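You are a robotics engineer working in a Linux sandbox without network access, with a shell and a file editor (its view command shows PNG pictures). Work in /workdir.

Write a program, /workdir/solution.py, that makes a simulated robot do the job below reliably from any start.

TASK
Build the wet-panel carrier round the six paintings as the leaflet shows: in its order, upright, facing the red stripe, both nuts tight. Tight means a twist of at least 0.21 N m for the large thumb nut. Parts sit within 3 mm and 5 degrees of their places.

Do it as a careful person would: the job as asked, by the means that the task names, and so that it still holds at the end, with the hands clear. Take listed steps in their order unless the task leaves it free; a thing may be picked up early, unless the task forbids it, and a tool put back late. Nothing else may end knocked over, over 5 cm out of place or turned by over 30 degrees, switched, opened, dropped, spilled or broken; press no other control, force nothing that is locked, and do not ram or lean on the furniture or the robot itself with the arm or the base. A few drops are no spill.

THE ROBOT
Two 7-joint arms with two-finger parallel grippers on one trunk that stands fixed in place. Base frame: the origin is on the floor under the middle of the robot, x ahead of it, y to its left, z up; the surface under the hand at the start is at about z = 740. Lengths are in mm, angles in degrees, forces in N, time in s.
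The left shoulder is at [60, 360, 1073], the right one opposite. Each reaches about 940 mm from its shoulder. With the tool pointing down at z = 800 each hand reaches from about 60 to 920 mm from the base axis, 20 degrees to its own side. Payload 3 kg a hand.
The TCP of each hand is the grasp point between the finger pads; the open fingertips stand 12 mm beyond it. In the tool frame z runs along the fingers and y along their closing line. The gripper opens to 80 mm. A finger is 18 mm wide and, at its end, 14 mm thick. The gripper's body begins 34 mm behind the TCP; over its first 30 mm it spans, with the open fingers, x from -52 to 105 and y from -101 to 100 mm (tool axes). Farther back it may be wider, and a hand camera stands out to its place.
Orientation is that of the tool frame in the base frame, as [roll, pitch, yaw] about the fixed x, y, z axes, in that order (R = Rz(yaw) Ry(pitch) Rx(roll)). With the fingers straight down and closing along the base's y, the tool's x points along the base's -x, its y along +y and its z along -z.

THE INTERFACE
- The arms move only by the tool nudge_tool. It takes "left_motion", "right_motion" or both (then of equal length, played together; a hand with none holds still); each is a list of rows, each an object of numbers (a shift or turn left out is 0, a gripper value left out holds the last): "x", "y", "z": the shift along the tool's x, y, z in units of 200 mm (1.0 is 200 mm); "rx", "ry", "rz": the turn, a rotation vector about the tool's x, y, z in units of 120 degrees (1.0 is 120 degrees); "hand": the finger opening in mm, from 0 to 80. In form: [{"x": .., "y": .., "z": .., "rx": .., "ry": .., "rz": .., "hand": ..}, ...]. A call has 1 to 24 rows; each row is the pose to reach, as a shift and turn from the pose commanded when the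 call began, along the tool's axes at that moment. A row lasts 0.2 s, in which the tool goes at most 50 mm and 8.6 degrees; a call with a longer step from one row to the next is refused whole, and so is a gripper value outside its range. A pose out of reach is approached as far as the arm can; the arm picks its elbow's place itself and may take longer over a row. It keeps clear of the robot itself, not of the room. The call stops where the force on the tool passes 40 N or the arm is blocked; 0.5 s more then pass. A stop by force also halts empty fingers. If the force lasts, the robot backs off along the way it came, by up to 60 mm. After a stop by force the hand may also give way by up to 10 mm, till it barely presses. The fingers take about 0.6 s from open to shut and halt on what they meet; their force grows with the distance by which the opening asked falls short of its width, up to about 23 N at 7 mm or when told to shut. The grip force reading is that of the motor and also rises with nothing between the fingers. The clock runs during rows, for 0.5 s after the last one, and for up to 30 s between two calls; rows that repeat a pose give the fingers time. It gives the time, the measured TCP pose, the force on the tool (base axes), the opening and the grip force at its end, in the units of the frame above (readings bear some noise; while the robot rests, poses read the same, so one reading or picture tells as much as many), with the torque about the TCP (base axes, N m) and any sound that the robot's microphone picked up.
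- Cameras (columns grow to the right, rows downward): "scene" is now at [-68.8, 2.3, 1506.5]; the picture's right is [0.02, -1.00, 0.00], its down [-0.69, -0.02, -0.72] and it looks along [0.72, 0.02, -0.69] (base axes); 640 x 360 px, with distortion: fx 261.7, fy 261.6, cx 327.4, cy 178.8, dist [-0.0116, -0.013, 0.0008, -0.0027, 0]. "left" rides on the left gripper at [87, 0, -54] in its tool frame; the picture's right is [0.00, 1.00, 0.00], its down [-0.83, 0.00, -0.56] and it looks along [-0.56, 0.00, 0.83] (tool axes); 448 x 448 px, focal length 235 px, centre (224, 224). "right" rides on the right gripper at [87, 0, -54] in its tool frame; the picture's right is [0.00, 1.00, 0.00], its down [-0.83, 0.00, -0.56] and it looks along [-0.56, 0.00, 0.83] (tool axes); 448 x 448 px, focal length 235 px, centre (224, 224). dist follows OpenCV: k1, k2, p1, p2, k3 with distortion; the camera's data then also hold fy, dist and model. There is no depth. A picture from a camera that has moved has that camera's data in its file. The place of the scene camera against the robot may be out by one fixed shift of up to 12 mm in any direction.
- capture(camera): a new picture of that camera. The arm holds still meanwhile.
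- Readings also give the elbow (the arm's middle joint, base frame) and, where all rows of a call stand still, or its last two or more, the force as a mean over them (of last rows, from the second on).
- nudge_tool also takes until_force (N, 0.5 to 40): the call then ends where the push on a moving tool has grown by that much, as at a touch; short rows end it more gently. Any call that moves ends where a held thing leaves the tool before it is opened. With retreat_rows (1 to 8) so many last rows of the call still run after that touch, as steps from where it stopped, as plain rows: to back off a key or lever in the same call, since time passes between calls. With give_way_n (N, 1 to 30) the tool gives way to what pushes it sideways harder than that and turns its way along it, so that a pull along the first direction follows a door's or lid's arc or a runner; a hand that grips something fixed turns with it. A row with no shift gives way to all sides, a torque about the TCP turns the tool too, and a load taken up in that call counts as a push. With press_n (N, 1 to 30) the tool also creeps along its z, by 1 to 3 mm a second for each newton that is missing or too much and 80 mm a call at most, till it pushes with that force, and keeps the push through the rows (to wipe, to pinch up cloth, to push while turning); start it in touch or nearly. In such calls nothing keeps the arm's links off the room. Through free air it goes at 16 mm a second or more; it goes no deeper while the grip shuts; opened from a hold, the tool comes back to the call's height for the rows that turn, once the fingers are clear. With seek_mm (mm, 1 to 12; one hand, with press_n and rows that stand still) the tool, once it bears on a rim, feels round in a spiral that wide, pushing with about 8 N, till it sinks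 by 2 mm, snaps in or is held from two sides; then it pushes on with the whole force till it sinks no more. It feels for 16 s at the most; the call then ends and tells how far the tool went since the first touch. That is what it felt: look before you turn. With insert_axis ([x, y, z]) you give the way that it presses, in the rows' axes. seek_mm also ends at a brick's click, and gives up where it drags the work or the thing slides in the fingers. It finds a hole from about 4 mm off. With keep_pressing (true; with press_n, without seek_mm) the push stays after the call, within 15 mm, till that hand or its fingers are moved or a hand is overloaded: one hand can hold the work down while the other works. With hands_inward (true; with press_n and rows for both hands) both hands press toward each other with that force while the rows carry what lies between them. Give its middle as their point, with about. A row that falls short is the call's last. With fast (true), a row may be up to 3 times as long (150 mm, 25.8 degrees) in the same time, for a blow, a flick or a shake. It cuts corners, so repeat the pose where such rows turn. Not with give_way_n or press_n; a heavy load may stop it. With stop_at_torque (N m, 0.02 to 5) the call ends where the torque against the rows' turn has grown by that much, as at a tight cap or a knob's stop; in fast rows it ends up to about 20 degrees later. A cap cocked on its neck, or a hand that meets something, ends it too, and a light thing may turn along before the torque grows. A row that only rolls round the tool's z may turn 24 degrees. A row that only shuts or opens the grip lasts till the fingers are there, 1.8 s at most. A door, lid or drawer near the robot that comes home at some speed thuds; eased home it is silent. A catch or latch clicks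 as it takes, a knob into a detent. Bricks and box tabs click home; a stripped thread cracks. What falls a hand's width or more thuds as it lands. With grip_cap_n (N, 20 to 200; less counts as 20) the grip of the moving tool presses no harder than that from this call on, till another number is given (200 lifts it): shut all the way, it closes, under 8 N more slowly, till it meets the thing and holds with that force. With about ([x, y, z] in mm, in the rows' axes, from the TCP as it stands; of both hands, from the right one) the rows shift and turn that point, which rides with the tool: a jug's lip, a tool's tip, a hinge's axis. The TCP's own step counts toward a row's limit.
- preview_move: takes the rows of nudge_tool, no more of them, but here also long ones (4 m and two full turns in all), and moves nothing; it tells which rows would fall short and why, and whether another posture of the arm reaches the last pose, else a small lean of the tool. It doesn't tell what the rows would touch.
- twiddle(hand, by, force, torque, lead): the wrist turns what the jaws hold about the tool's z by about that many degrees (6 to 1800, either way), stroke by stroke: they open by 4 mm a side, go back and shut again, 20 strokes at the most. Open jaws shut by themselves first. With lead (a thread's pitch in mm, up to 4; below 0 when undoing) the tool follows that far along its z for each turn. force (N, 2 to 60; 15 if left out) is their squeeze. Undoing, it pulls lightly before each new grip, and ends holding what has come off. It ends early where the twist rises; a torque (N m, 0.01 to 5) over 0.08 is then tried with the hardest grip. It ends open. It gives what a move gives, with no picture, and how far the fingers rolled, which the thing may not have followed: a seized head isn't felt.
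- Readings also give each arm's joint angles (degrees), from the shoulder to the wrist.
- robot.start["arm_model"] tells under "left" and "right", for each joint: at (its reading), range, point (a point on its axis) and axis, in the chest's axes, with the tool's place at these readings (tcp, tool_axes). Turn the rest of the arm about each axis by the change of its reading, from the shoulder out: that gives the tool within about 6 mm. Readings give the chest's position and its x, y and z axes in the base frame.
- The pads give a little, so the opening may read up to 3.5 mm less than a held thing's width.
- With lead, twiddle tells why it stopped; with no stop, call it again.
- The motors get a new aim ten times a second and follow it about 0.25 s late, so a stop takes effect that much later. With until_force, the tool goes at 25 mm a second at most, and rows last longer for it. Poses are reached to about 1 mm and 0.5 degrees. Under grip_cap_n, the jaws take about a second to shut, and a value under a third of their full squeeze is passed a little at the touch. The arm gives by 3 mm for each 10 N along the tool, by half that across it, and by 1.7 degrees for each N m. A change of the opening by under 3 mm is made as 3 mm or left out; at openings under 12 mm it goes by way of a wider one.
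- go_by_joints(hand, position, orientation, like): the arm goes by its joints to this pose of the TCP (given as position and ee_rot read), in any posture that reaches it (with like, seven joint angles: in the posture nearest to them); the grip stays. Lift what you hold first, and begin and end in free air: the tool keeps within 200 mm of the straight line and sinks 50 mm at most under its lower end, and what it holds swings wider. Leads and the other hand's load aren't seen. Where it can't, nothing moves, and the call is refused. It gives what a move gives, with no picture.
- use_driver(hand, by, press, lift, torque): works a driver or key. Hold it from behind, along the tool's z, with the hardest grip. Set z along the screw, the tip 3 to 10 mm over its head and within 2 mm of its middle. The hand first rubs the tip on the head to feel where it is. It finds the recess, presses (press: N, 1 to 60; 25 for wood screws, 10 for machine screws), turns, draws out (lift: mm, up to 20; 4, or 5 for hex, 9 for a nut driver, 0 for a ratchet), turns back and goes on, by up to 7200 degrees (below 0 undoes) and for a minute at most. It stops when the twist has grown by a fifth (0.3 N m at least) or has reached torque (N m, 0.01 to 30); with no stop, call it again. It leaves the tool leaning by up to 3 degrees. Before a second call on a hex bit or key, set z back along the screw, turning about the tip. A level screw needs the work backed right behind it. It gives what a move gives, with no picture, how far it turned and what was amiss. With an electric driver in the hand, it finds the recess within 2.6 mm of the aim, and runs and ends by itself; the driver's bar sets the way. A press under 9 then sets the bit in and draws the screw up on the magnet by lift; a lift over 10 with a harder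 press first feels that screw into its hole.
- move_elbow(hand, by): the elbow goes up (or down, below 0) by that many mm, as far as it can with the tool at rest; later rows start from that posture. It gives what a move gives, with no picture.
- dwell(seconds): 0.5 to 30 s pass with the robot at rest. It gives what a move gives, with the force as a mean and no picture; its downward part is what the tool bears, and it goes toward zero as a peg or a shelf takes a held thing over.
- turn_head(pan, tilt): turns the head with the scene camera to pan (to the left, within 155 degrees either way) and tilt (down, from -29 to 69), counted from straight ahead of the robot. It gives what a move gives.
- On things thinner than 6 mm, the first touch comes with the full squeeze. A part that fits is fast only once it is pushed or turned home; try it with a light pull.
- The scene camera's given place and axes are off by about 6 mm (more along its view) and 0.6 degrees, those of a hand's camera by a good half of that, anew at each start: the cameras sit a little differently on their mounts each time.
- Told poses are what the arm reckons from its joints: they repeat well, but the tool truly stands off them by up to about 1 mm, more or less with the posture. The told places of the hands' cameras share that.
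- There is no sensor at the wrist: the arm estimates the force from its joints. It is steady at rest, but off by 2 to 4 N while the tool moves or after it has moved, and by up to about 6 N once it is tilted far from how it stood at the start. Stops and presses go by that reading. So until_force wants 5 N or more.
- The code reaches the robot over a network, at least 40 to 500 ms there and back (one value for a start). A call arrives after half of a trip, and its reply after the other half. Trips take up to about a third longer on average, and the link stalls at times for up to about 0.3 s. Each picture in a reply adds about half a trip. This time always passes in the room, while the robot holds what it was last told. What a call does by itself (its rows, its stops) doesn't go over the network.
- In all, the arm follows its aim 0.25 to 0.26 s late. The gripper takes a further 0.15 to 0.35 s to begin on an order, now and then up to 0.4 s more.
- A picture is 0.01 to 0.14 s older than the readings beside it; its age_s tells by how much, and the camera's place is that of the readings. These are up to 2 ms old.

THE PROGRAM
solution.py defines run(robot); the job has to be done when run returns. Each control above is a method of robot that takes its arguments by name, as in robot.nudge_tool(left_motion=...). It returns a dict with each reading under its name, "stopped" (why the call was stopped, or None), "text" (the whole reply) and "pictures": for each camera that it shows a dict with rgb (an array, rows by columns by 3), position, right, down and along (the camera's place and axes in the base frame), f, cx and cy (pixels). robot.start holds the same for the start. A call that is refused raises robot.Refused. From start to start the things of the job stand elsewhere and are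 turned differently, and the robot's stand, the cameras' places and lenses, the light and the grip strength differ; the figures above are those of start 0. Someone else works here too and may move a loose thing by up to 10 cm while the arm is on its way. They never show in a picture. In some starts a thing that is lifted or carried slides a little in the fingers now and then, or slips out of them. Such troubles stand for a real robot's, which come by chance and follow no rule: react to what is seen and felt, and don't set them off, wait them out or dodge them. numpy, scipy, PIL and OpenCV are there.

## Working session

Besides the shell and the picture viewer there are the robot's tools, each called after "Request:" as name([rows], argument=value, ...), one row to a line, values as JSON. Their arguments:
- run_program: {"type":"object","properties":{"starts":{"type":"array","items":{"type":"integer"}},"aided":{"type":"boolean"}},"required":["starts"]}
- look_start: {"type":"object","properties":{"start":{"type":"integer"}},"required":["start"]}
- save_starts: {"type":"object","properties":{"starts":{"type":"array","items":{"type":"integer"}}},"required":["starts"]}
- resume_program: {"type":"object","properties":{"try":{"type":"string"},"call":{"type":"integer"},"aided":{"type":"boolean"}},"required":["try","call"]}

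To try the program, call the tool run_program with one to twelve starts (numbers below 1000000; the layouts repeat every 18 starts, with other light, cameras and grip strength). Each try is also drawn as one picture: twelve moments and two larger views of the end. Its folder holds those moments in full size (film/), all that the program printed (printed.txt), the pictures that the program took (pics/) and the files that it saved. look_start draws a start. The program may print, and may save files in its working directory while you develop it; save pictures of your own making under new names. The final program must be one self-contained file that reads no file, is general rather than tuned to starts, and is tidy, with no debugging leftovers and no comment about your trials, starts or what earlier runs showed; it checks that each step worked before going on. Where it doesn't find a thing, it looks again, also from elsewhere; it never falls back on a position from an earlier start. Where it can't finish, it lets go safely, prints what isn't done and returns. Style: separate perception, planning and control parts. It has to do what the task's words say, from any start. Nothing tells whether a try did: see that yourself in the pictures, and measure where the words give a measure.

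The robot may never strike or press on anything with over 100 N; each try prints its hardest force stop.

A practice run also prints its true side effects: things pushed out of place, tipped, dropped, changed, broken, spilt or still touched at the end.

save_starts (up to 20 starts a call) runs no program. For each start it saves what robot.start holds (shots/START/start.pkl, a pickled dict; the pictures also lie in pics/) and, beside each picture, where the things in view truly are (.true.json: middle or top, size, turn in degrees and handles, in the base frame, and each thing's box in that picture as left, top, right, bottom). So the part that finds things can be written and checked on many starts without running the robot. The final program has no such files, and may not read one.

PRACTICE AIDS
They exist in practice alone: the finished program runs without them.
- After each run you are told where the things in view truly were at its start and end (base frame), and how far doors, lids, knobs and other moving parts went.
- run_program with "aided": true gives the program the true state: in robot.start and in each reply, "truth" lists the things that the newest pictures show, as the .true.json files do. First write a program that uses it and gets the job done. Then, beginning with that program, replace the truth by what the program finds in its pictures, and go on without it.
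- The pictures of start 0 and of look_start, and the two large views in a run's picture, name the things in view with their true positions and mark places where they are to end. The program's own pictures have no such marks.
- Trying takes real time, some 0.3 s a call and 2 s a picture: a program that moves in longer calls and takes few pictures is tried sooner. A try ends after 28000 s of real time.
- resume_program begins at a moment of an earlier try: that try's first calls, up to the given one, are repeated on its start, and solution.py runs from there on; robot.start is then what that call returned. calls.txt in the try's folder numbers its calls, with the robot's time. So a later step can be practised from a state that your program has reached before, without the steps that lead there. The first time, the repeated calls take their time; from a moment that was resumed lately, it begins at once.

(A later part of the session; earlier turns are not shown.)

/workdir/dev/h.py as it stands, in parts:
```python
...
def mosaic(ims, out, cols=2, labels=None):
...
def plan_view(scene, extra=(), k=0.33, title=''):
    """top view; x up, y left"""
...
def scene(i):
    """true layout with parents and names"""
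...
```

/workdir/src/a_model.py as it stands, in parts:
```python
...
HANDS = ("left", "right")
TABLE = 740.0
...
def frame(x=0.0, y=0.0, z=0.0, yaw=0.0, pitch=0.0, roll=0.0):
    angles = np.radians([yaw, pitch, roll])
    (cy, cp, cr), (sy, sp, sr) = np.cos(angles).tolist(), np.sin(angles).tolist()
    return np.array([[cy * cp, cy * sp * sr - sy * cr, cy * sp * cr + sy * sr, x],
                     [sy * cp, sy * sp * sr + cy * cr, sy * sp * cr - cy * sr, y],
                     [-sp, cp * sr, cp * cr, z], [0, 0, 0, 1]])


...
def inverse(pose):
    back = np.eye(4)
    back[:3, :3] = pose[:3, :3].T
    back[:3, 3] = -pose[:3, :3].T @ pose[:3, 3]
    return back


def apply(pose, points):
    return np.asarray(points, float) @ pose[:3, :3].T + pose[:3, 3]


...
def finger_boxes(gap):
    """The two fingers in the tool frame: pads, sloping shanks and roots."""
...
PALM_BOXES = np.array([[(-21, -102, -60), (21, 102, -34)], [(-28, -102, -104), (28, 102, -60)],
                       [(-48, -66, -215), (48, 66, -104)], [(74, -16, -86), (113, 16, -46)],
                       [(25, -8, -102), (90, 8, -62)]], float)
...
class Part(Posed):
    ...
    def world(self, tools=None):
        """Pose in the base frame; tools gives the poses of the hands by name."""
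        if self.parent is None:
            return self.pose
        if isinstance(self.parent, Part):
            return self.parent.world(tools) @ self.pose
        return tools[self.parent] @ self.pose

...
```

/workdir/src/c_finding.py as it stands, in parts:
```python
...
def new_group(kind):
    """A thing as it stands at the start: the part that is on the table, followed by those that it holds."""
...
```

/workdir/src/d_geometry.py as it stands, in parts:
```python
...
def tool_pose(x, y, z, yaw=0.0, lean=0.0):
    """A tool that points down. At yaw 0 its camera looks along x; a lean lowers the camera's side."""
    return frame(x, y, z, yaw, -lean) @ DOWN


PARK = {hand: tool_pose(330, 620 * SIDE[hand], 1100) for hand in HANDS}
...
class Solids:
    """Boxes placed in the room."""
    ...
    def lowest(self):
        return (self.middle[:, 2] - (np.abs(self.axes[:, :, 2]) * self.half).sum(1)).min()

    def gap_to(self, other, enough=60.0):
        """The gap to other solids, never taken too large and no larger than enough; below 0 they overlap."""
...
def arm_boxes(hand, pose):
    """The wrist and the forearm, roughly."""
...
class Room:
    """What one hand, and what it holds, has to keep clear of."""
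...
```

```bash
cd /workdir && cat dev/x.py dev/h.py dev/mk.sh dev/par.sh dev/lg.sh dev/e5.py
```

```text
# ---- development harness (never part of the final file)
import pickle, time
np.set_printoptions(precision=2, suppress=True, linewidth=200)
SHOTS = []
def log(*a):
    open('log.txt', 'a').write(' '.join(map(str, a)) + '\n')
def desc(T):
    e = Rotation.from_matrix(T[:3, :3]).as_euler('xyz', degrees=True)
    return '(%.2f %.2f %.2f | yaw %.2f p %.2f r %.2f)' % (*T[:3, 3], e[2], e[1], e[0])
class Spy:
    def __init__(s, robot): s.r = robot; s.start = robot.start; s.start.setdefault('arm_model', pickle.load(open('/workdir/shots/3/start.pkl', 'rb'))['arm_model']); s.Refused = robot.Refused; s.n = 0; s.last = robot.start
    def __getattr__(s, name):
        f = getattr(s.r, name)
        def call(**kw):
            s.n += 1
            try: rep = f(**kw)
            except s.Refused as e: log('  #%d REFUSED' % s.n, name, e); raise
            if name == 'capture':
                rep['readings'] = {k: v for k, v in s.last.items() if k not in ('pictures', 'truth', 'text', 'arm_model')}
                SHOTS.append((str(s.n), kw['camera'], rep)); log('  #%d capture %s shot %d' % (s.n, kw['camera'], len(SHOTS) - 1))
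            elif name != 'preview_move':
                s.last = rep
                if name != 'dwell':
                    h = kw.get('hand') or ('left' if 'left_motion' in kw else 'right')
                    log('  #%d %s %s' % (s.n, name[:5], h[0]), len(kw.get(h + '_motion', [])), {k: (np.round(v) if k == 'like' else v) for k, v in kw.items() if 'motion' not in k and k not in ('hand', 'position', 'orientation')} or '', rep[h + '_position'], rep[h + '_ee_rot'], 'F', rep[h + '_contact_force'], 'M', rep[h + '_moment'], 'gap', rep[h + '_finger_gap'], 'q', np.round(rep[h + '_joint angles']).astype(int), 't', rep['t'], rep['stopped'] or '')
                    extra = [l for l in rep['text'].split('\n') if not l.startswith(('t:', 'left_', 'right_', 'chest', 'head', 'left j', 'right j', 'truth', 'stops so far'))]
                    if extra: log('     ', ' | '.join(extra)[:500])
            return rep
        return call
def save_shots(): pickle.dump(SHOTS, open('shots.pkl', 'wb'))
def truth_scene(start):
    import sys; sys.path.insert(0, '/workdir/dev')
    from truth import things
    T = things(start % 18)
    kinds = {'carrier floor': 'floor', 'grooved end wall': 'wall', 'plywood guard': 'guard', 'landscape painting': 'painting', 'clamping bar': 'bar', 'carrying handle': 'handle', 'large thumb nut': 'nut'}
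    out = []
    for t in T:
        if t['name'] not in kinds: continue
        k = kinds[t['name']]
        z = t['foot_top_z'][0] + (TENON if k == 'wall' else 0)
        p = Part(k, frame(t['centre'][0], t['centre'][1], z, t['yaw'])); out.append(p)
        if k == 'wall': out.append(Part('stand', frame(t['centre'][0], t['centre'][1], TABLE, t['yaw'])))
        if k == 'guard': out.append(Part('rack', p.pose @ frame(0, -SLOT_Y[0], -SLOT_FLOOR)))
    return out
def survey(a, start):
    sc = truth_scene(start); V = []
    for h in HANDS: a.move(h, raised(a.tools[h], 1080 - a.tools[h][2, 3]), PARK[h])
    for h in HANDS:
        s = SIDE[h]
        for x, y, z, yaw, pitch in ((480, 520, 1100, -10, -10), (600, 330, 1080, -70, -10), (620, 130, 1100, -30, -20), (600, 130, 1080, 60, -10)):
            a.move(h, tool_pose(x, y * s + 50, z, yaw * s, pitch)); V.append(a.picture(h))
        a.move(h, PARK[h])
    fr = {p: (3, 3, 0, 0, 0, 2) for p in sc}; fr.update({a.cameras[h]: (3, 3, 3, .4, .4, .4) for h in HANDS})
    refine(V, sc, fr, tolerances=(4, 3, 2, 1))
    fr.update({v: VIEW_SLACK for v in V}); refine(V, sc, fr, tolerances=(1, .7))
    for h in HANDS: log(h, to_twist(a.cameras[h].pose))
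    return sc
def dump(a, sc, name):
    idx = {p: i for i, p in enumerate(sc)}
    pickle.dump(dict(parts=[(p.kind, p.pose, idx.get(p.parent, p.parent) if p.parent is not None else None, p.name) for p in sc], cams={k: c.pose for k, c in a.cameras.items()}), open(name + '.pkl', 'wb'))
    log('=== dump', name, 'at call', a.robot.n)
def load(a, path):
    d = pickle.load(open(path, 'rb')); sc = [Part(k, p, par, n) for k, p, par, n in d['parts']]
    for p in sc:
        if isinstance(p.parent, int): p.parent = sc[p.parent]
    for k, p in d['cams'].items(): a.cameras[k].pose = p
    return sc
def run(robot):
    try: test(Spy(robot))
    finally: save_shots()
def kind(sc, k, key=lambda p: -p.pose[1, 3]): return sorted([p for p in sc if p.kind == k], key=key)
"""offline helpers"""
import pickle, glob, os, sys
import numpy as np
_src = ''.join(open(f).read() for f in sorted(glob.glob('/workdir/src/[a-z]_*.py')))
exec(compile(_src, 'all', 'exec'), globals())
from PIL import Image, ImageDraw
np.set_printoptions(precision=2, suppress=True, linewidth=200)

def tool_from(rd, h):
    T = frame(*rd[h + '_position'], *rd[h + '_ee_rot'][::-1]); return T

def load_shots(run, cams=None):
    cams = cams or {n: Camera(n) for n in ('left', 'right', 'scene')}
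    S = pickle.load(open(f'{run}/shots.pkl', 'rb')); V = []
    for tag, cam, rep in S:
        rd = rep.get('readings')
        tools = {h: tool_from(rd, h) if rd else frame(0, 0, 3000) for h in HANDS}
        gaps = {h: rd[h + '_finger_gap'] if rd else 80 for h in HANDS}
        v = View(cams[cam], rep['pictures'][cam], tools, gaps); v.tag = tag; v.truth = rep.get('truth'); V.append(v)
    return V, cams

def scene_from_truth(T):
    kinds = {'carrier floor': 'floor', 'grooved end wall': 'wall', 'plywood guard': 'guard', 'landscape painting': 'painting', 'clamping bar': 'bar', 'carrying handle': 'handle', 'large thumb nut': 'nut'}
    out = []; seen = set()
    for t in T:
        key = (t['name'], tuple(t['centre']))
        if t['name'] not in kinds or key in seen: continue
        seen.add(key); k = kinds[t['name']]
        z = t['foot_top_z'][0] + (TENON if k == 'wall' else 0)
        p = Part(k, frame(t['centre'][0], t['centre'][1], z, t['yaw'])); out.append(p)
        if k == 'wall': out.append(Part('stand', frame(t['centre'][0], t['centre'][1], TABLE, t['yaw'])))
        if k == 'guard': out.append(Part('rack', p.pose @ frame(0, -SLOT_Y[0], -SLOT_FLOOR)))
    return out

def overlay(view, scene, parts=None, scale=2, crop=None, found=True):
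    im = np.clip(view.rgb, 0, 255).astype(np.uint8).copy()
    edge = cv2.Canny((view.free * 255).astype(np.uint8), 50, 100) > 0
    im[edge] = (255, 0, 255)
    im = cv2.resize(im, None, fx=scale, fy=scale, interpolation=cv2.INTER_CUBIC)
    parts = scene if parts is None else parts
    if parts:
        e = Edges(view, parts, scene, 3)
        if len(e.pixel):
            f, s = e.nearest(np.zeros(len(e.pixel)), 1.0)
            for p, n, ff, ss, w in zip(e.pixel, e.normal, f, s, e.weight):
                t = np.array([n[1], -n[0]]) * 2.0
                ok = ss > 0.4 and abs(ff) < 0.9
                col = (0, 255, 0) if ok else (255, 0, 0) if ss > 0.4 else (0, 0, 255)
                if w <= 0.151: col = (0, 255, 255)
                a, b = ((p - t + .5) * scale - .5) * 16, ((p + t + .5) * scale - .5) * 16
                cv2.line(im, tuple(a.astype(int).tolist()), tuple(b.astype(int).tolist()), col, 1, cv2.LINE_AA, 4)
    if view.camera.name != 'scene': im = im[::-1, ::-1]
    if crop: im = im[crop[1] * scale:crop[3] * scale, crop[0] * scale:crop[2] * scale]
    return np.ascontiguousarray(im)

def mosaic(ims, out, cols=2, labels=None):
    h = max(i.shape[0] for i in ims); w = max(i.shape[1] for i in ims)
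    M = np.zeros((h * ((len(ims) + cols - 1) // cols), w * cols, 3), np.uint8)
    for j, i in enumerate(ims):
        i = np.ascontiguousarray(i)
        if labels: cv2.putText(i, str(labels[j]), (4, 14), cv2.FONT_HERSHEY_SIMPLEX, 0.5, (255, 255, 0), 1, cv2.LINE_AA)
        M[h * (j // cols):h * (j // cols) + i.shape[0], w * (j % cols):w * (j % cols) + i.shape[1]] = i
    Image.fromarray(M).save(out)

def desc(T):
    e = Rotation.from_matrix(T[:3, :3]).as_euler('xyz', degrees=True)
    return '(%.1f %.1f %.1f | yaw %.2f p %.2f r %.2f)' % (*T[:3, 3], e[2], e[1], e[0])

def edge_report(views, scene, part, select, axis, tol=2.5, label=''):
    """least-squares offset (mm) along a local axis of the pieces chosen by select(local points, normals)"""
    A = []; B = []
    for v in views:
        e = Edges(v, [part], scene, 8)
        if not len(e.pixel): continue
        f, s = e.nearest(np.zeros(len(e.pixel)), tol)
        J = e.jacobian(e.misfit()[1], part)[:, :3]
        ax = axis(e.local) if callable(axis) else np.array(axis, float)
        j = (J * ax).sum(1)
        m = select(e.local) & (s > 0.5) & (e.weight > 0.16) & (abs(j) > 0.5 * np.linalg.norm(J, axis=1))
        A += list(j[m]); B += list(f[m])
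    A = np.array(A); B = np.array(B)
    if len(A): print('%-22s n=%3d median %.2f  iqr %.2f' % (label, len(A), np.median(B / A), np.subtract(*np.percentile(B / A, [75, 25]))))
    else: print(label, 'none')

def truth_scene(start):
    from truth import things
    return scene_from_truth(things(start % 18))

def load_state(path, cams):
    d = pickle.load(open(path, 'rb')); sc = [Part(k, p, par, n) for k, p, par, n in d['parts']]
    for p in sc:
        if isinstance(p.parent, int): p.parent = sc[p.parent]
    for k, p in d['cams'].items(): cams[k].pose = p
    return sc

def plan_view(scene, extra=(), k=0.33, title=''):
    """top view; x up, y left"""
    im = np.full((int(800 * k), int(1400 * k), 3), 255, np.uint8)
    px = lambda P: np.c_[(740 - P[:, 1]) * k, (1080 - P[:, 0]) * k]
    col = dict(floor=(200, 120, 0), wall=(150, 80, 0), guard=(200, 160, 60), painting=(0, 0, 255), bar=(0, 160, 0), handle=(0, 0, 0), nut=(255, 0, 0), stand=(160, 160, 160), rack=(160, 160, 160), leaflet=(200, 0, 200))
    def draw(pose, boxes, c):
        for b in boxes: cv2.polylines(im, [cv2.convexHull((px(apply(pose, box_corners(b))) * 8).astype(np.int32))], True, c, 1, cv2.LINE_AA, 3)
    for h in HANDS: cv2.circle(im, tuple(px(shoulder(h)[None])[0].astype(int).tolist()), int(800 * k), (200, 220, 255), 1)
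    for p in scene:
        draw(p.world(), p.shape.hull, col[p.kind])
        if p.kind == 'floor': draw(p.world(), [np.array([(-60, -80, 0), (60, -76, 1.)])], (255, 0, 0))
    for pose, boxes, c in extra: draw(pose, boxes, c)
    cv2.putText(im, title, (4, 14), cv2.FONT_HERSHEY_SIMPLEX, 0.45, (0, 0, 0), 1, cv2.LINE_AA)
    im[-1] = im[:, -1] = 128
    return im

def survey_run(i): return f'/workdir/runs/{33 if i < 9 else 34:03d}_start{i}'

def calibrated(i):
    V,cams=load_shots(survey_run(i))
    for n,p in pickle.load(open(f'/workdir/tmp/cal{i}.pkl','rb')).items(): cams[n].pose=p
    return V,cams,truth_scene(i)

def scene(i):
    """true layout with parents and names"""
    sc=truth_scene(i)
    for p,n in zip([p for p in sc if p.kind=='painting'],('purple','blue','green','yellow','orange','red')): p.name=n+' painting'
    for p in sc:
        for kinds,base in ((('wall',),'stand'),(('guard','painting'),'rack')):
            if p.kind in kinds: p.attach(min([b for b in sc if b.kind==base],key=lambda b:np.linalg.norm(b.pose[:3,3]-p.pose[:3,3])))
    sc.append(Part('leaflet',frame(990,117,TABLE,-86) if i==11 else pickle.load(open(f'/workdir/tmp/leaf{i}.pkl','rb'))))
    return sc
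#!/bin/bash
cd /workdir; cat src/[a-z]_*.py dev/x.py "$@" > solution.py; python -m py_compile solution.py
#!/bin/bash
cd /workdir/dev; export OMP_NUM_THREADS=1 OPENBLAS_NUM_THREADS=1
python "$@" 0 1 2 3 4 5 6 7 8 > ../tmp/o1 2>&1 &
python "$@" 9 10 11 12 13 14 15 16 17 > ../tmp/o2 2>&1; wait; cat ../tmp/o1 ../tmp/o2
#!/bin/bash
f=$(ls -d /workdir/runs/$(printf %03d $1)_* | tail -1)
grep -v -e capture -e "   truth" $f/log.txt | sed -e 's/ q \[.*\] t / t /'
class J:
    def __init__(s, a, sc): s.a, s.sc = a, sc; s.floor = kind(sc, 'floor')[0]
    def room(s, h, without=(), neighbours=None): return Room(h, [p for p in s.sc if p not in without], s.a.tools, s.a.gaps, neighbours)
    def travel(s, h, goal, gap=None):
        t = time.time(); s.a.travel(s.room(h), goal, gap)
    def pick(s, h, part, G, gap, lift, hover=60):
        a = s.a
        s.travel(h, part.world() @ G @ frame(z=-hover), gap)
        v = a.picture(h); refine([v], s.sc, {part: (3, 3, 0, 0, 0, 2)}); log('pick', part.kind, desc(part.pose), np.round(support([v], s.sc, part), 2), 'room', s.room(h, [part]).spare(part.world() @ G, gap))
        a.move(h, part.world() @ G @ frame(z=-22))
        if a.feel(h, part.world() @ G, 9): log('MET something')
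        a.grip(h, 0); part.attach(h, a.tools)
        a.feel(h, raised(a.aims[h], lift), 12)
    def walls(s): return [p for p in s.sc if p.kind == 'wall' and p.parent is s.floor]
    def wall(s, h, wall, side, flip):
        a, floor = s.a, s.floor
        G = frame(yaw=flip) @ tool_pose(0, -27, WALL_HEIGHT - 1, 90)
        s.pick(h, wall, G, 44, 18)
        seat = frame(side * WALL_X, 0, FLOOR_TOP, 90 + 90 * side)
        goal = lambda up: floor.pose @ seat @ frame(0, 0, up) @ inverse(wall.pose)
        s.travel(h, goal(40)); a.move(h, goal(14))
        v = a.picture(h)
        refine([v], s.sc, {wall: (.5, 2, 2, 2, .7, .7), floor: (2, 2, 0, 0, 0, 1), v: VIEW_SLACK}, tolerances=(3, 2, 1, .7))
        a.settle(h, goal(11), apply(wall.pose, (0, 0, -TENON)), 0.5, 4)
        left = a.press_down(h, wall.world(a.tools)[2, 3] - TABLE - FLOOR_TOP + 1)
        log('wall seated', left, desc(inverse(floor.pose @ seat) @ wall.world(a.tools)))
        a.grip(h, 30); wall.parent, wall.pose = floor, seat
        a.move(h, raised(a.aims[h], 60))
    def watch(s, o, target, headings, poses):
        room = s.room(o, neighbours=poses)
        p = next(viewpoints(room, target, headings)); s.travel(o, p, 80)
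    def groove(s, k):
        """frame of groove k's mouth, from the fitted walls"""
        ends = sorted((apply(w.pose, (2, GROOVE_Y[k] * np.sign(w.pose[0, 0]), WALL_HEIGHT)) for w in s.walls()), key=lambda p: p[0])
        d = ends[1] - ends[0]
        return s.floor.pose @ frame(*((ends[0] + ends[1]) / 2), np.degrees(np.arctan2(d[1], d[0])))
    def fit(s, part, hands, do_search=False):
        V = [s.a.picture(h) for h in hands]
        if do_search: search(V, s.sc, part, (6, 0, 8, 0, 8, 0), (1, 1, 1, 1, .7, 1))
        fr = {part: (3, .4, 3, .7, 3, .7), s.floor: (1.5, 1.5, 0, 0, 0, .7), **{w: (.3, .3, .1, .1, .3, .2) for w in s.walls()}, **{v: VIEW_SLACK for v in V}}
        err = refine(V, s.sc, fr, tolerances=(2.5, 1.5, 1, .7))
        log('fit', desc(part.pose), err[part], np.round(support(V, s.sc, part), 2), 'floor', desc(s.floor.pose), [np.round(support(V, s.sc, w), 2) for w in s.walls()], [to_twist(v.pose)[:3] for v in V])
        return V
```

```bash
cd /workdir && cat dev/e7.py dev/e8.py dev/e9.py dev/e10.py
```

```text
def test(robot):
    a = Arms(robot); sc = load(a, '/workdir/runs/017_start3/s4.pkl'); j = J(a, sc)
    g = [p for p in sc if p.parent == 'left'][0]; h, o = 'left', 'right'
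    flip = None
    for f in (0, 180):
        t = j.groove(7) @ frame(0, 9, 0, f) @ inverse(g.pose); log(f, reach_left(h, t), j.room(h).spare(raised(t, 10)))
    flip = frame(yaw=max((0, 180), key=lambda f: reach_left(h, j.groove(7) @ frame(0, 9, 0, f) @ inverse(g.pose))))
    goal = lambda up, dx=0, dy=0: j.groove(7) @ frame(dx, dy, up) @ flip @ inverse(g.pose)
    j.watch(o, j.groove(7)[:3, 3], [yaw_of(j.floor.pose) + 90, yaw_of(j.floor.pose) - 90], [goal(10), goal(0)])
    j.travel(h, goal(15, 0, 9)); j.fit(g, [h, o], True)
    a.move(h, goal(4, 0, 9)); a.feel(h, goal(-1, 0, 9), 6, 1.5)
    a.grip(h, 13); g.attach(j.floor, a.tools); g.pose = inverse(j.floor.pose) @ j.groove(7) @ frame(0, 9, 0) @ flip
    a.picture(o)
    G = frame(yaw=180) @ tool_pose(0, 0, 33, 0, -20)
    a.move(h, g.world() @ G, step=15, turn=4); a.picture(o)
    a.grip(h, 0); g.attach(h, a.tools); a.move(h, raised(a.aims[h], 6), goal(6), step=10)
    j.fit(g, [h, o], True); dump(a, sc, 's5')
    rel = lambda: desc(inverse(j.groove(7) @ flip) @ g.world(a.tools))
    for dx, dy in ((0, 0), (.6, 0), (-.6, 0), (1.2, 0), (-1.2, 0), (0, 1), (0, -1), (1.8, 0), (-1.8, 0)):
        a.settle(h, goal(2, dx, dy), apply(g.pose, (0, 0, 0)), 0.25, 6); log('TRY', dx, dy, rel())
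        met = a.feel(h, raised(a.aims[h], -8), 8, 1.5); before = g.pose.copy()
        j.fit(g, [o], True); log('  RESULT', met, rel(), a.forces[h], 'moved', to_twist(inverse(before) @ g.pose))
        a.move(h, raised(a.aims[h], 16), step=8); a.move(h, goal(5))
def tr(a, name):
    for t in a.robot.last.get('truth', []):
        if name in t['name']: log('   truth', t['centre'], t['yaw'], t['tilt'], t['foot_top_z'])
def own(s, h, part, tag=''):
    v = s.a.picture(h); before = part.pose
    fr = {part: (2, .2, 2, .5, 2, .5), s.floor: (1.5, 1.5, 0, 0, 0, .7), **{w: (.4, .3, .1, .1, .3, .1) for w in s.walls()}, v: VIEW_SLACK}
    err = refine([v], s.sc, fr, tolerances=(2.5, 1.5, 1, .7))
    log('own', tag, part.shift_since(before), err[part], np.round(support([v], s.sc, part), 2), 'floor', desc(s.floor.pose), [np.round(support([v], s.sc, w), 2) for w in s.walls()])
    return v
def insert(s, h, part, k, depth, o=None, ex=0, ey=0):
    a = s.a
    H = part.shape.bounds[1][2]
    flip = frame(yaw=0 if abs(wrap(yaw_of(part.world(a.tools)) - yaw_of(s.floor.pose))) < 90 else 180)
    near = np.sign(apply(inverse(part.pose), CAMERA_MOUNT[:3, 3])[0])
    def goal(up, dx, tilt):
        return s.groove(k) @ flip @ frame(near * (75 + dx + ex), ey, up) @ frame(pitch=near * tilt) @ frame(-near * 75) @ inverse(part.pose)
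    corner = lambda: apply(part.pose, (near * 75, 0, 0))
    a.move(h, goal(5, -2.3, 3.5), step=15); own(s, h, part, 'above')
    a.settle(h, goal(2.5, -2.3, 3.5), corner(), 0.35, 5)
    off = inverse(goal(2.5, -2.3, 3.5)) @ a.tools[h]
    log('met', a.feel(h, raised(a.aims[h], -8), 7, 1.5)); own(s, h, part, 'corner in')
    if o: a.picture(o)
    log('met', not a.follow(h, [goal(-5.5, 1.2, 3.5), goal(-5.5, 1.2, 0)], step=1.5, turn=.7, until_force=7)); own(s, h, part, 'level')
    if o: a.picture(o)
    log('met', not a.follow(h, [goal(-9, 0, 0), goal(-depth, 0, 0)], step=4, until_force=7)); own(s, h, part, 'down')
    if o: a.picture(o)
    a.grip(h, 12); part.parent, part.pose = s.floor, frame(0, GROOVE_Y[k], FLOOR_TOP) @ flip
    if o: a.picture(o)
    a.picture(h)
    a.move(h, raised(a.aims[h], 900 - min(a.aims[h][2, 3], 870)))
def test(robot):
    a = Arms(robot); sc = load(a, '/workdir/runs/019_start3/s6.pkl'); j = J(a, sc); s = j
    h, o = 'left', 'right'; a.move(o, frame(8, -60, 0) @ a.aims[o])
    p = [q for q in kind(sc, 'painting', lambda p: p.pose[0, 3]) if q.pose[1, 3] > 0][0]
    G = frame(yaw=180) @ tool_pose(0, 0, 96, 0)
    if reach_left(h, p.pose @ G) < 0: G = tool_pose(0, 0, 96)
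    j.pick(h, p, G, 24, 22); own(j, h, p, 'lifted')
    goal = lambda f: j.groove(2) @ frame(0, 0, 20, f) @ inverse(p.pose)
    f = max((0, 180), key=lambda f: reach_left(h, goal(f)))
    j.travel(h, goal(f)); own(j, h, p, 'arrived'); dump(a, sc, 's7')
    part = p; k = 2; flip = frame(yaw=f); near = np.sign(apply(inverse(part.pose), CAMERA_MOUNT[:3, 3])[0])
    for ex, ey, yw in ((0, 0, 0), (2, 0, 0), (-2, 0, 0), (0, .8, 0), (0, -.8, 0), (0, 1.4, 0), (0, -1.4, 0), (0, 0, 1.2), (0, 0, -1.2), (0, 2.2, 0), (0, 0, 2)):
        log('=========== TRY', ex, ey, yw)
        def goal(up, dx, tilt):
            return s.groove(k) @ flip @ frame(near * (75 + dx + ex), ey, up, yw) @ frame(pitch=near * tilt) @ frame(-near * 75) @ inverse(part.pose)
        corner = lambda: apply(part.pose, (near * 75, 0, 0))
        a.move(h, goal(5, -2.3, 3.5), step=15); own(s, h, part, 'above')
        a.settle(h, goal(2.5, -2.3, 3.5), corner(), 0.3, 5); log('at', desc(inverse(s.groove(k) @ flip) @ part.world(a.tools) @ frame(near * 75)))
        log('met', a.feel(h, raised(a.aims[h], -8), 7, 1.5))
        log('met', not a.follow(h, [goal(-5.5, 1.2, 3.5), goal(-5.5, 1.2, 0)], step=1.5, turn=.7, until_force=7)); own(s, h, part, 'level'); a.picture(o); tr(a, 'painting')
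        a.move(h, raised(a.aims[h], 14), step=8)
def fitheld(s, h, part, fr, tag=''):
    v = s.a.picture(h); before = part.pose; fb = s.floor.pose
    err = refine([v], s.sc, {part: fr, s.floor: (1, 1, 0, 0, 0, .5), **{w: (.4, .3, .1, .1, .3, .1) for w in s.walls()}, v: VIEW_SLACK}, tolerances=(3, 2, 1, .7))
    log('own', tag, part.shift_since(before), err[part], np.round(support([v], s.sc, part), 2), 'floor', s.floor.shift_since(fb)[[0, 1, 5]], np.round(support([v], s.sc, s.floor), 2))
```

```bash
cd /workdir && cat dev/e11.py dev/e12.py dev/e13.py dev/e14.py dev/e15.py dev/t20.py dev/t21.py
```

```text
def onto(j, h, bar, seat, opening):
    a = j.a
    f = max((0, 180), key=lambda f: reach_left(h, j.floor.pose @ frame(0, 0, ROD_TOP, f) @ inverse(bar.pose)))
    def goal(up, dy=0): return j.floor.pose @ frame(0, dy, ROD_TOP + up, f) @ inverse(bar.pose)
    j.travel(h, goal(20, 45)); fitheld(j, h, bar, (1, .3, 1, .5, 1, .3), 'beside')
    a.move(h, goal(6), step=15); fitheld(j, h, bar, (1, .3, 1, .5, 1, .3), 'above')
    a.settle(h, goal(2.5), apply(bar.pose, (0, 0, 0)), .4, 4)
    log('left', a.press_down(h, bar.world(a.tools)[2, 3] - TABLE - seat + .5, 7, 2)); fitheld(j, h, bar, (1, .3, 1, .5, 2, .3), 'down')
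    a.grip(h, opening); bar.parent, bar.pose = j.floor, frame(0, 0, seat, f); a.move(h, raised(a.aims[h], 70))
def tw(a, h, **kw):
    rep = a.robot.twiddle(hand=h, **kw); a._read(rep); log('keys', [k for k in rep if not k.startswith(('left', 'right'))]); v = a.picture(h)
    log('   T', [(t['name'][-4:], t['centre'], t['tilt'], t['yaw']) for t in SHOTS[-1][2]['truth'] if t['name'] in ('clamping bar', 'carrier floor') or (t['name'] == 'large thumb nut' and t['centre'][2] > 800)])
    return v
def over(j, h, nut, side, yaw, up):
    a = j.a
    for i in range(1):
        v = a.picture(h); search([v], j.sc, j.floor, (4, 4, 0, 0, 0, 2), (.7, .7, 1, 1, 1, .4)); refine([v], j.sc, {nut: (.2, .2, 2, 0, 0, 0), j.floor: (2, 2, 0, 0, 0, 1)}); log('nut', desc(nut.pose), np.round(support([v], j.sc, nut), 2), desc(j.floor.pose))
        a.move(h, j.floor.pose @ tool_pose(*nut.pose[:2, 3], nut.pose[2, 3] + up, yaw))
def test(robot):
    a = Arms(robot); sc = load(a, '/workdir/runs/026_start3/s13.pkl'); j = J(a, sc); h = 'right'
    nut = [p for p in sc if p.kind == 'nut' and p.pose[0, 3] < 0][0]
    over(j, h, nut, -1, 0, 21)
    P = lambda y, up=15, dx=0: j.floor.pose @ tool_pose(-ROD_X + dx, 0, 137 + up, y)
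    def say(y):
        m = a.reply['right_moment'][2]; F = a.forces[h]; a.picture(h); T = SHOTS[-1][2]['truth']
        log('Y', y, 'tool %.1f' % (yaw_of(a.tools[h] @ DOWN) - 9), 'Mz', m, 'F', F, 'gap', a.gaps[h], [(t['yaw'], t['centre'][:2]) if 'floor' in t['name'] else t['yaw'] for t in T if t['name'] == 'carrier floor' or (t['name'] == 'large thumb nut' and t['centre'][0] < 600)])
    def turn(to, n, up=15, dx=0, **kw):
        y0 = yaw_of(a.aims[h] @ DOWN) - yaw_of(j.floor.pose)
        a._nudge(h, [P(y0 + (to - y0) * (k + 1) / n, up, dx) for k in range(n)], **kw)
    def loosen():
        a.grip(h, 38); over(j, h, nut, -1, 0, 20); nut.pose = frame(-ROD_X, 0, 137); a.move(h, P(-40)); a.grip(h, 0); turn(35, 10); say('loose'); a.grip(h, 38)
    for name, up, n, kw in (('deep', 13, 10, {}), ('17', 17, 10, {}), ('shallow', 20, 10, {})):
        loosen()
        for i in range(2):
            a.move(h, P(44, up)); a.grip(h, 0); turn(-44, n, up, **kw); say((name, i)); a.grip(h, 38)
    for up in (20, 18):
        loosen(); a.move(h, P(0, up))
        for i in range(2):
            rep = robot.twiddle(hand=h, by=180, force=60 if i else 15, torque=1.0, lead=1.0); a._read(rep); say(('twiddle', up, rep['stopped']))
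            a.move(h, P(0, up))
    a.move(h, P(0, 21)); a.grip(h, 0)
    for up in range(20, 12, -1): a.follow(h, [P(0, up)]); log('Y push', up, a.tools[h][2, 3] - TABLE - 137, a.forces[h])
def test(robot):
    a = Arms(robot); sc = truth_scene(13); j = J(a, sc)
    for h in HANDS: a.move(h, raised(a.tools[h], 1080 - a.tools[h][2, 3]), PARK[h])
    def say(h, tag, name):
        a.picture(h); log('Y', tag, desc(a.tools[h]), a.forces[h], a.gaps[h], [(t['centre'], t['yaw'], t['tilt']) for t in SHOTS[-1][2]['truth'] if name in t['name']])
    h = 'left'
    rod = apply(j.floor.pose, (ROD_X, 0, ROD_TOP - 12)); P = lambda dx, dy, yaw: tool_pose(rod[0] + dx, rod[1] + dy, rod[2], yaw)
    j.travel(h, raised(P(0, 0, 100), 50), 36); a.move(h, P(0, 0, 100), step=15); a.grip(h, 0); say(h, 'held', 'floor')
    for d in ((-40, 0, 100), (-40, 0, 80), (-40, -30, 80), (-40, -30, 110), (0, 0, 110)):
        log('Y', a.follow(h, [P(*d)], step=8, turn=3)); say(h, d, 'floor')
    a.move(h, raised(a.aims[h], 4)); say(h, 'up4', 'floor')
    a.follow(h, [raised(P(-40, 0, 110), 4)], step=8); say(h, 'up4 -40', 'floor')
    a.move(h, raised(a.aims[h], -4)); a.grip(h, 36); say(h, 'open', 'floor'); a.move(h, raised(a.aims[h], 60)); j.travel(h, PARK[h])
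    h = 'right'
    p = sorted([p for p in sc if p.kind == 'painting' and p.pose[1, 3] < 0], key=lambda p: p.pose[0, 3])[1]
    G = p.pose @ frame(yaw=180) @ tool_pose(0, 0, 96)
    j.travel(h, raised(G, 40), 24); say(h, 'over', ''); a.move(h, G, step=10); a.grip(h, 0)
    for d in ((-20, 0), (-40, 0), (-40, -30), (0, 0)):
        log('Y', a.follow(h, [frame(*d) @ G], step=5)); say(h, d, 'paint')
    a.grip(h, 24); a.move(h, raised(a.aims[h], 40)); say(h, 'over', '')
def test(robot):
    a = Arms(robot)
    for h in HANDS: a.move(h, raised(a.tools[h], 1080 - a.tools[h][2, 3]), PARK[h])
    a.picture('scene')
    for h in HANDS:
        s = SIDE[h]
        for x, y, z, yaw, lean in ((470,470,1080,0,-15),(700,520,1080,-60,-15),(720,250,1080,-80,-15),(470,120,1080,-20,-15),(640,130,1080,70,-15)):
            a.move(h, tool_pose(x, y * s + 50, z, yaw * s, lean)); a.picture(h)
        a.move(h, PARK[h])
from h import *
AREA=(300,-620),(1020,760); L={3:(941,54,-102),11:(994,117,-86),15:(948,305,-91),16:(877,1,-89),0:(1090,117,-95)}
for i in map(int,sys.argv[1:]):
    V,cams,sc=calibrated(i); H=V[1:]; known=[p for p in sc if p.kind not in('wall','stand','nut')]; out=[]
    for k in range(2):
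        g=new_group('stand'); s=locate(g,H,known,Overhead(H,AREA,known)); known+=g; ans=DEBUG[-1][1]
        out.append('%.0f@%d %.0f'%(100*s,[a[0] for a in ans].index(s),min(np.linalg.norm(g[0].pose[:2,3]-p.pose[:2,3])+abs(wrap(yaw_of(g[0].pose)-yaw_of(p.pose))) for p in sc if p.kind=='stand')))
    P=[p for p in sc if p.kind=='painting']; m=name_paintings(H,sc,P); S=DEBUG[-1][1]
    fb=[faces_backward(H,sc,p) for p in P]
    g=new_group('leaflet'); s=locate(g,V,sc,Overhead(V,((780,-300),(1250,500)),sc,1400)); ans=DEBUG[-1][1]
    pickle.dump(g[0].pose,open(f'../tmp/leaf{i}.pkl','wb'))
    print(i,out,''.join(p.name[0] for p in P),(100*np.diag(S)).astype(int),(100*(S-np.diag(np.diag(S))).max(1)).astype(int),any(fb),'%.3f'%min(max(p.spreads[0],default=1) for p in P),'leaf %.2f@%d'%(s,[a[0] for a in ans].index(s)),np.round([*g[0].pose[:2,3],yaw_of(g[0].pose)]),L.get(i,''),flush=True)
from h import *
import time
for i in map(int,sys.argv[1:]):
    sc=scene(i); out=[]
    for p in sc:
        if p.kind in ('wall','guard','painting','bar','handle','nut'):
            rest=[q for q in sc if q is not p and not (q.kind=='wall' and p.kind!='wall') and not(q.kind in('painting','guard') and p.kind in SMALL) and q.kind!='floor' and not (p.kind=='nut' and q.kind in('bar','handle'))]
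            b=min((g.cost+strain(empty_room(h,rest),taking_poses(p.world(),g,p.kind),HANDLING[p.kind].opening),h[0],g.cost) for h in HANDS for g in GRIPS[p.kind])
            if b[0]>0.2: out.append('%s %s %.1f(%.1f)'%(p.name.split()[0],b[1],b[0],b[2]))
    t=time.time(); r=rehearse(sc); print(i,'%.1f'%r[0],r[2] and r[2].name,'t%.1f'%(time.time()-t),out)
```

View /workdir/start0/pics/000_scene.png

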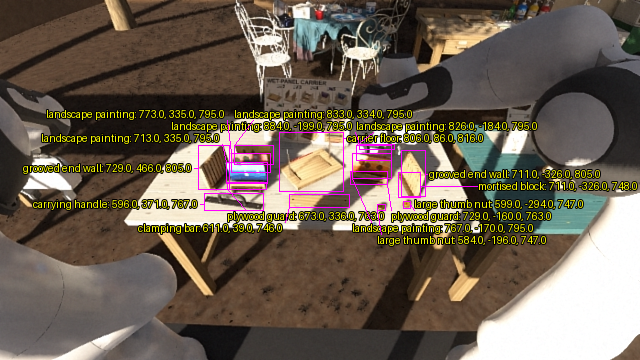

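```bash
cd /workdir/dev && cat > t22.py <<'E'
from h import *
ims=[plan_view(scene(i),title=str(i)) for i in range(18)]
mosaic(ims[:9],'../tmp/m1.png',3); mosaic(ims[9:],'../tmp/m2.png',3)
E
python t22.py; cat truth.py
```

```text
import json,pickle
def things(i):
    seen={}
    for c in ['scene','left','right']:
        d=json.load(open(f'/workdir/shots/{i}/pics/000_{c}.true.json'))
        for t in d['things']:
            seen[(t['name'],tuple(t['centre']))]=t
    return list(seen.values())
```

View /workdir/tmp/m1.png

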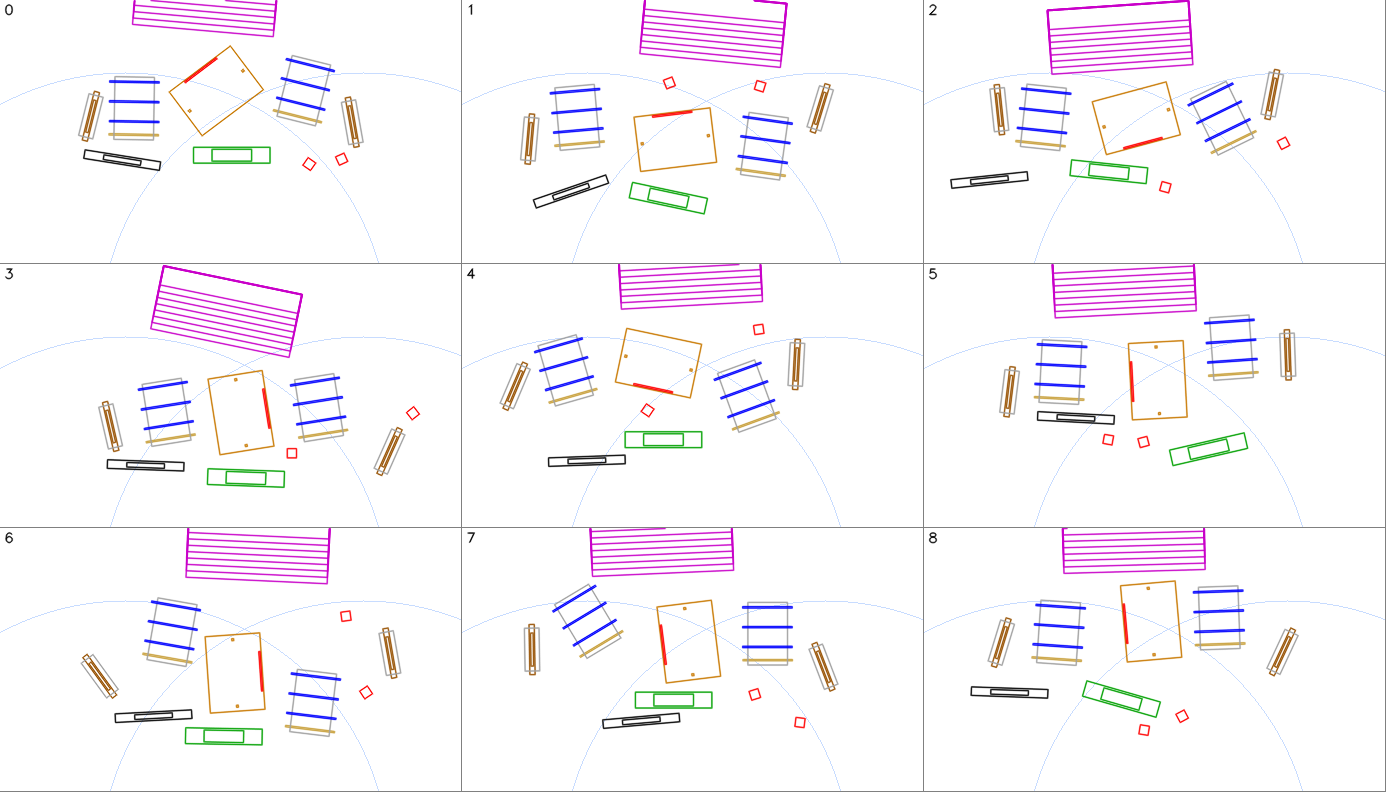

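View /workdir/tmp/m2.png

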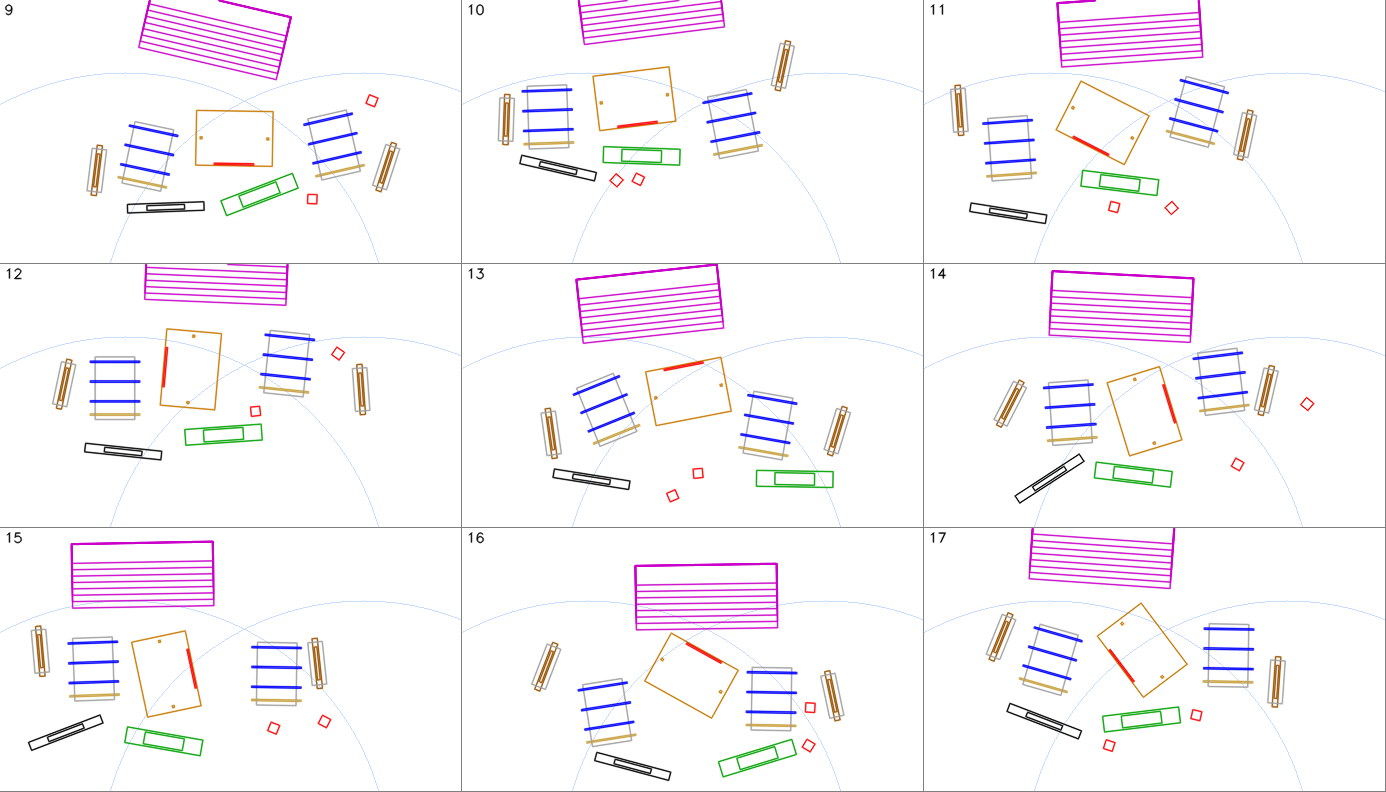

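```bash
cd /workdir/dev && cat > t23.py <<'E'
from h import *
rack=new_group('rack'); g=rack[1]
rack[0].pose=frame(700,300,TABLE,-90)
room=Room('left',[p for p in rack if p is not g],PARK,{h:80 for h in HANDS})
print('pick spare (things only) / table height')
for sh,ht,ln in [(69,27,-50),(72,28,-50),(75,33,-42),(75,37,-35),(77,34,-55),(78,39,-28),(79,36,-50),(72,30,-60),(70,30,-70),(74,32,-62),(70,28,-80),(76,35,-45),(75,33,-50),(73,32,-55)]:
    T=g.world()@tool_pose(sh,0,ht,0,ln)
    S=lambda b:Solids([(T,b)])
    print(sh,ht,ln,'palm',[round(S(PALM_BOXES[k:k+1]).gap_to(room.things),1) for k in range(5)],'fing %.1f'%S(finger_boxes(22)).gap_to(room.things),'arm %.1f'%Solids(arm_boxes('left',T)).gap_to(room.things),'low %.1f %.1f'%(S(PALM_BOXES).lowest()-TABLE,Solids(arm_boxes('left',T)).lowest()-TABLE), 'tip', apply(inverse(g.world())@T,[(0,0,12),(0,0,-8)])[:,[0,2]].ravel())
E
python t23.py
```

```text
pick spare (things only) / table height
69 27 -50 palm [np.float64(6.5), np.float64(22.0), np.float64(52.5), np.float64(22.0), np.float64(30.0)] fing -1.0 arm 60.0 low 37.8 126.6 tip [59.81 19.29 75.13 32.14]
72 28 -50 palm [np.float64(9.5), np.float64(25.0), np.float64(55.4), np.float64(22.0), np.float64(30.0)] fing 0.7 arm 60.0 low 38.8 127.8 tip [62.81 20.29 78.13 33.14]
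75 33 -42 palm [np.float64(7.1), np.float64(19.3), np.float64(54.2), np.float64(22.0), np.float64(30.0)] fing 1.2 arm 60.0 low 49.2 147.8 tip [66.97 24.08 80.35 38.95]
75 37 -35 palm [np.float64(2.3), np.float64(11.5), np.float64(52.4), np.float64(22.0), np.float64(30.0)] fing -1.0 arm 60.0 low 57.8 161.5 tip [68.12 27.17 79.59 43.55]
77 34 -55 palm [np.float64(17.8), np.float64(35.1), 60.0, np.float64(22.0), np.float64(30.0)] fing 6.0 arm 60.0 low 41.3 121.4 tip [67.17 27.12 83.55 38.59]
78 39 -28 palm [np.float64(0.4), np.float64(7.5), np.float64(51.5), np.float64(22.0), np.float64(30.0)] fing -0.1 arm 60.0 low 64.2 170.3 tip [72.37 28.4  81.76 46.06]
79 36 -50 palm [np.float64(16.5), np.float64(32.0), 60.0, np.float64(22.3), np.float64(30.0)] fing 6.0 arm 60.0 low 46.8 136.1 tip [69.81 28.29 85.13 41.14]
72 30 -60 palm [np.float64(15.9), np.float64(35.0), 60.0, np.float64(22.0), np.float64(30.0)] fing 3.6 arm 60.0 low 33.8 99.2 tip [61.61 24.   78.93 34.  ]
70 30 -70 palm [np.float64(19.8), np.float64(41.8), 60.0, np.float64(22.0), np.float64(33.4)] fing 2.5 arm 60.0 low 25.5 61.5 tip [58.72 25.9  77.52 32.74]
74 32 -62 palm [np.float64(19.2), np.float64(38.8), 60.0, np.float64(22.0), np.float64(30.0)] fing 6.0 arm 60.0 low 34.4 93.8 tip [63.4  26.37 81.06 35.76]
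70 28 -80 palm [np.float64(24.8), np.float64(49.2), 60.0, np.float64(28.6), np.float64(44.6)] fing 1.9 arm 60.0 low 3.8 21.1 tip [58.18 25.92 77.88 29.39]
76 35 -45 palm [np.float64(10.2), np.float64(23.6), np.float64(58.7), np.float64(22.0), np.float64(30.0)] fing 3.1 arm 60.0 low 49.2 144.7 tip [67.51 26.51 81.66 40.66]
75 33 -50 palm [np.float64(12.5), np.float64(28.0), 60.0, np.float64(22.0), np.float64(30.0)] fing 3.7 arm 60.0 low 43.8 132.9 tip [65.81 25.29 81.13 38.14]
73 32 -55 palm [np.float64(13.8), np.float64(31.1), 60.0, np.float64(22.0), np.float64(30.0)] fing 3.2 arm 60.0 low 39.3 119.4 tip [63.17 25.12 79.55 36.59]
```

```bash
cd /workdir/dev && cat e6.py; ls ../runs | head -50
```

```text
def test(robot):
    a = Arms(robot); sc = load(a, '/workdir/runs/012_start3/s0.pkl'); j = J(a, sc)
    W = kind(sc, 'wall')
    for w, side in zip(W, (1, -1)): w.parent, w.pose = j.floor, frame(side * WALL_X, 0, FLOOR_TOP, 90 + 90 * side)
    V = []
    for hd, d, el in ((9, 200, 60), (99, 200, 80), (99, 250, 40)):
        p = next(viewpoints(j.room('right'), apply(j.floor.pose, (0, 0, 110)), [hd], (d, d + 40), (el, el - 10)))
        j.travel('right', p, 80); V.append(a.picture('right'))
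    err = refine(V, sc, {j.floor: (2, 2, 0, 0, 0, 1), W[0]: (1, 1, 1, 1, 1, 1), W[1]: (1, 1, 1, 1, 1, 1), **{v: VIEW_SLACK for v in V}})
    for w in W: log(desc(w.pose), err[w])
    j.travel('right', PARK['right']); dump(a, sc, 's3')
    g = kind(sc, 'guard')[0]; h = 'left'
    room = j.room(h, [g])
    Gf = lambda x, lean: tool_pose(-x, 0, 27, 0, lean) if False else frame(yaw=180) @ tool_pose(x, 0, 27, 0, -lean)
    for lean in (35, 40, 45, 50, 55, 60):
        log(lean, [(x, round(float(room.spare(g.pose @ Gf(x, lean), 16)), 1)) for x in (64, 66, 68, 70, 72)], reach_left(h, g.pose @ Gf(68, lean)))
    G = Gf(69, 50)
    j.pick(h, g, G, 20, 20, 50); a.picture(h)
    a.move(h, raised(a.aims[h], 100)); a.picture(h); dump(a, sc, 's4')
002_start1
003_start0
004_start16
006_start16
007_start0
008_start3
009_start3
010_start8
011_start3
012_start3
013_start3
014_start3
015_start3
016_start3
017_start3
018_start3
019_start3
020_start3
021_start3
022_start3
023_start3
024_start3
025_start3
026_start3
027_start3
028_start3
029_start3
030_start3
031_start13
032_start13
033_start0
033_start1
033_start2
033_start3
033_start4
033_start5
033_start6
033_start7
033_start8
034_start10
034_start11
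034_start12
034_start13
034_start14
034_start15
034_start16
034_start17
034_start9
```

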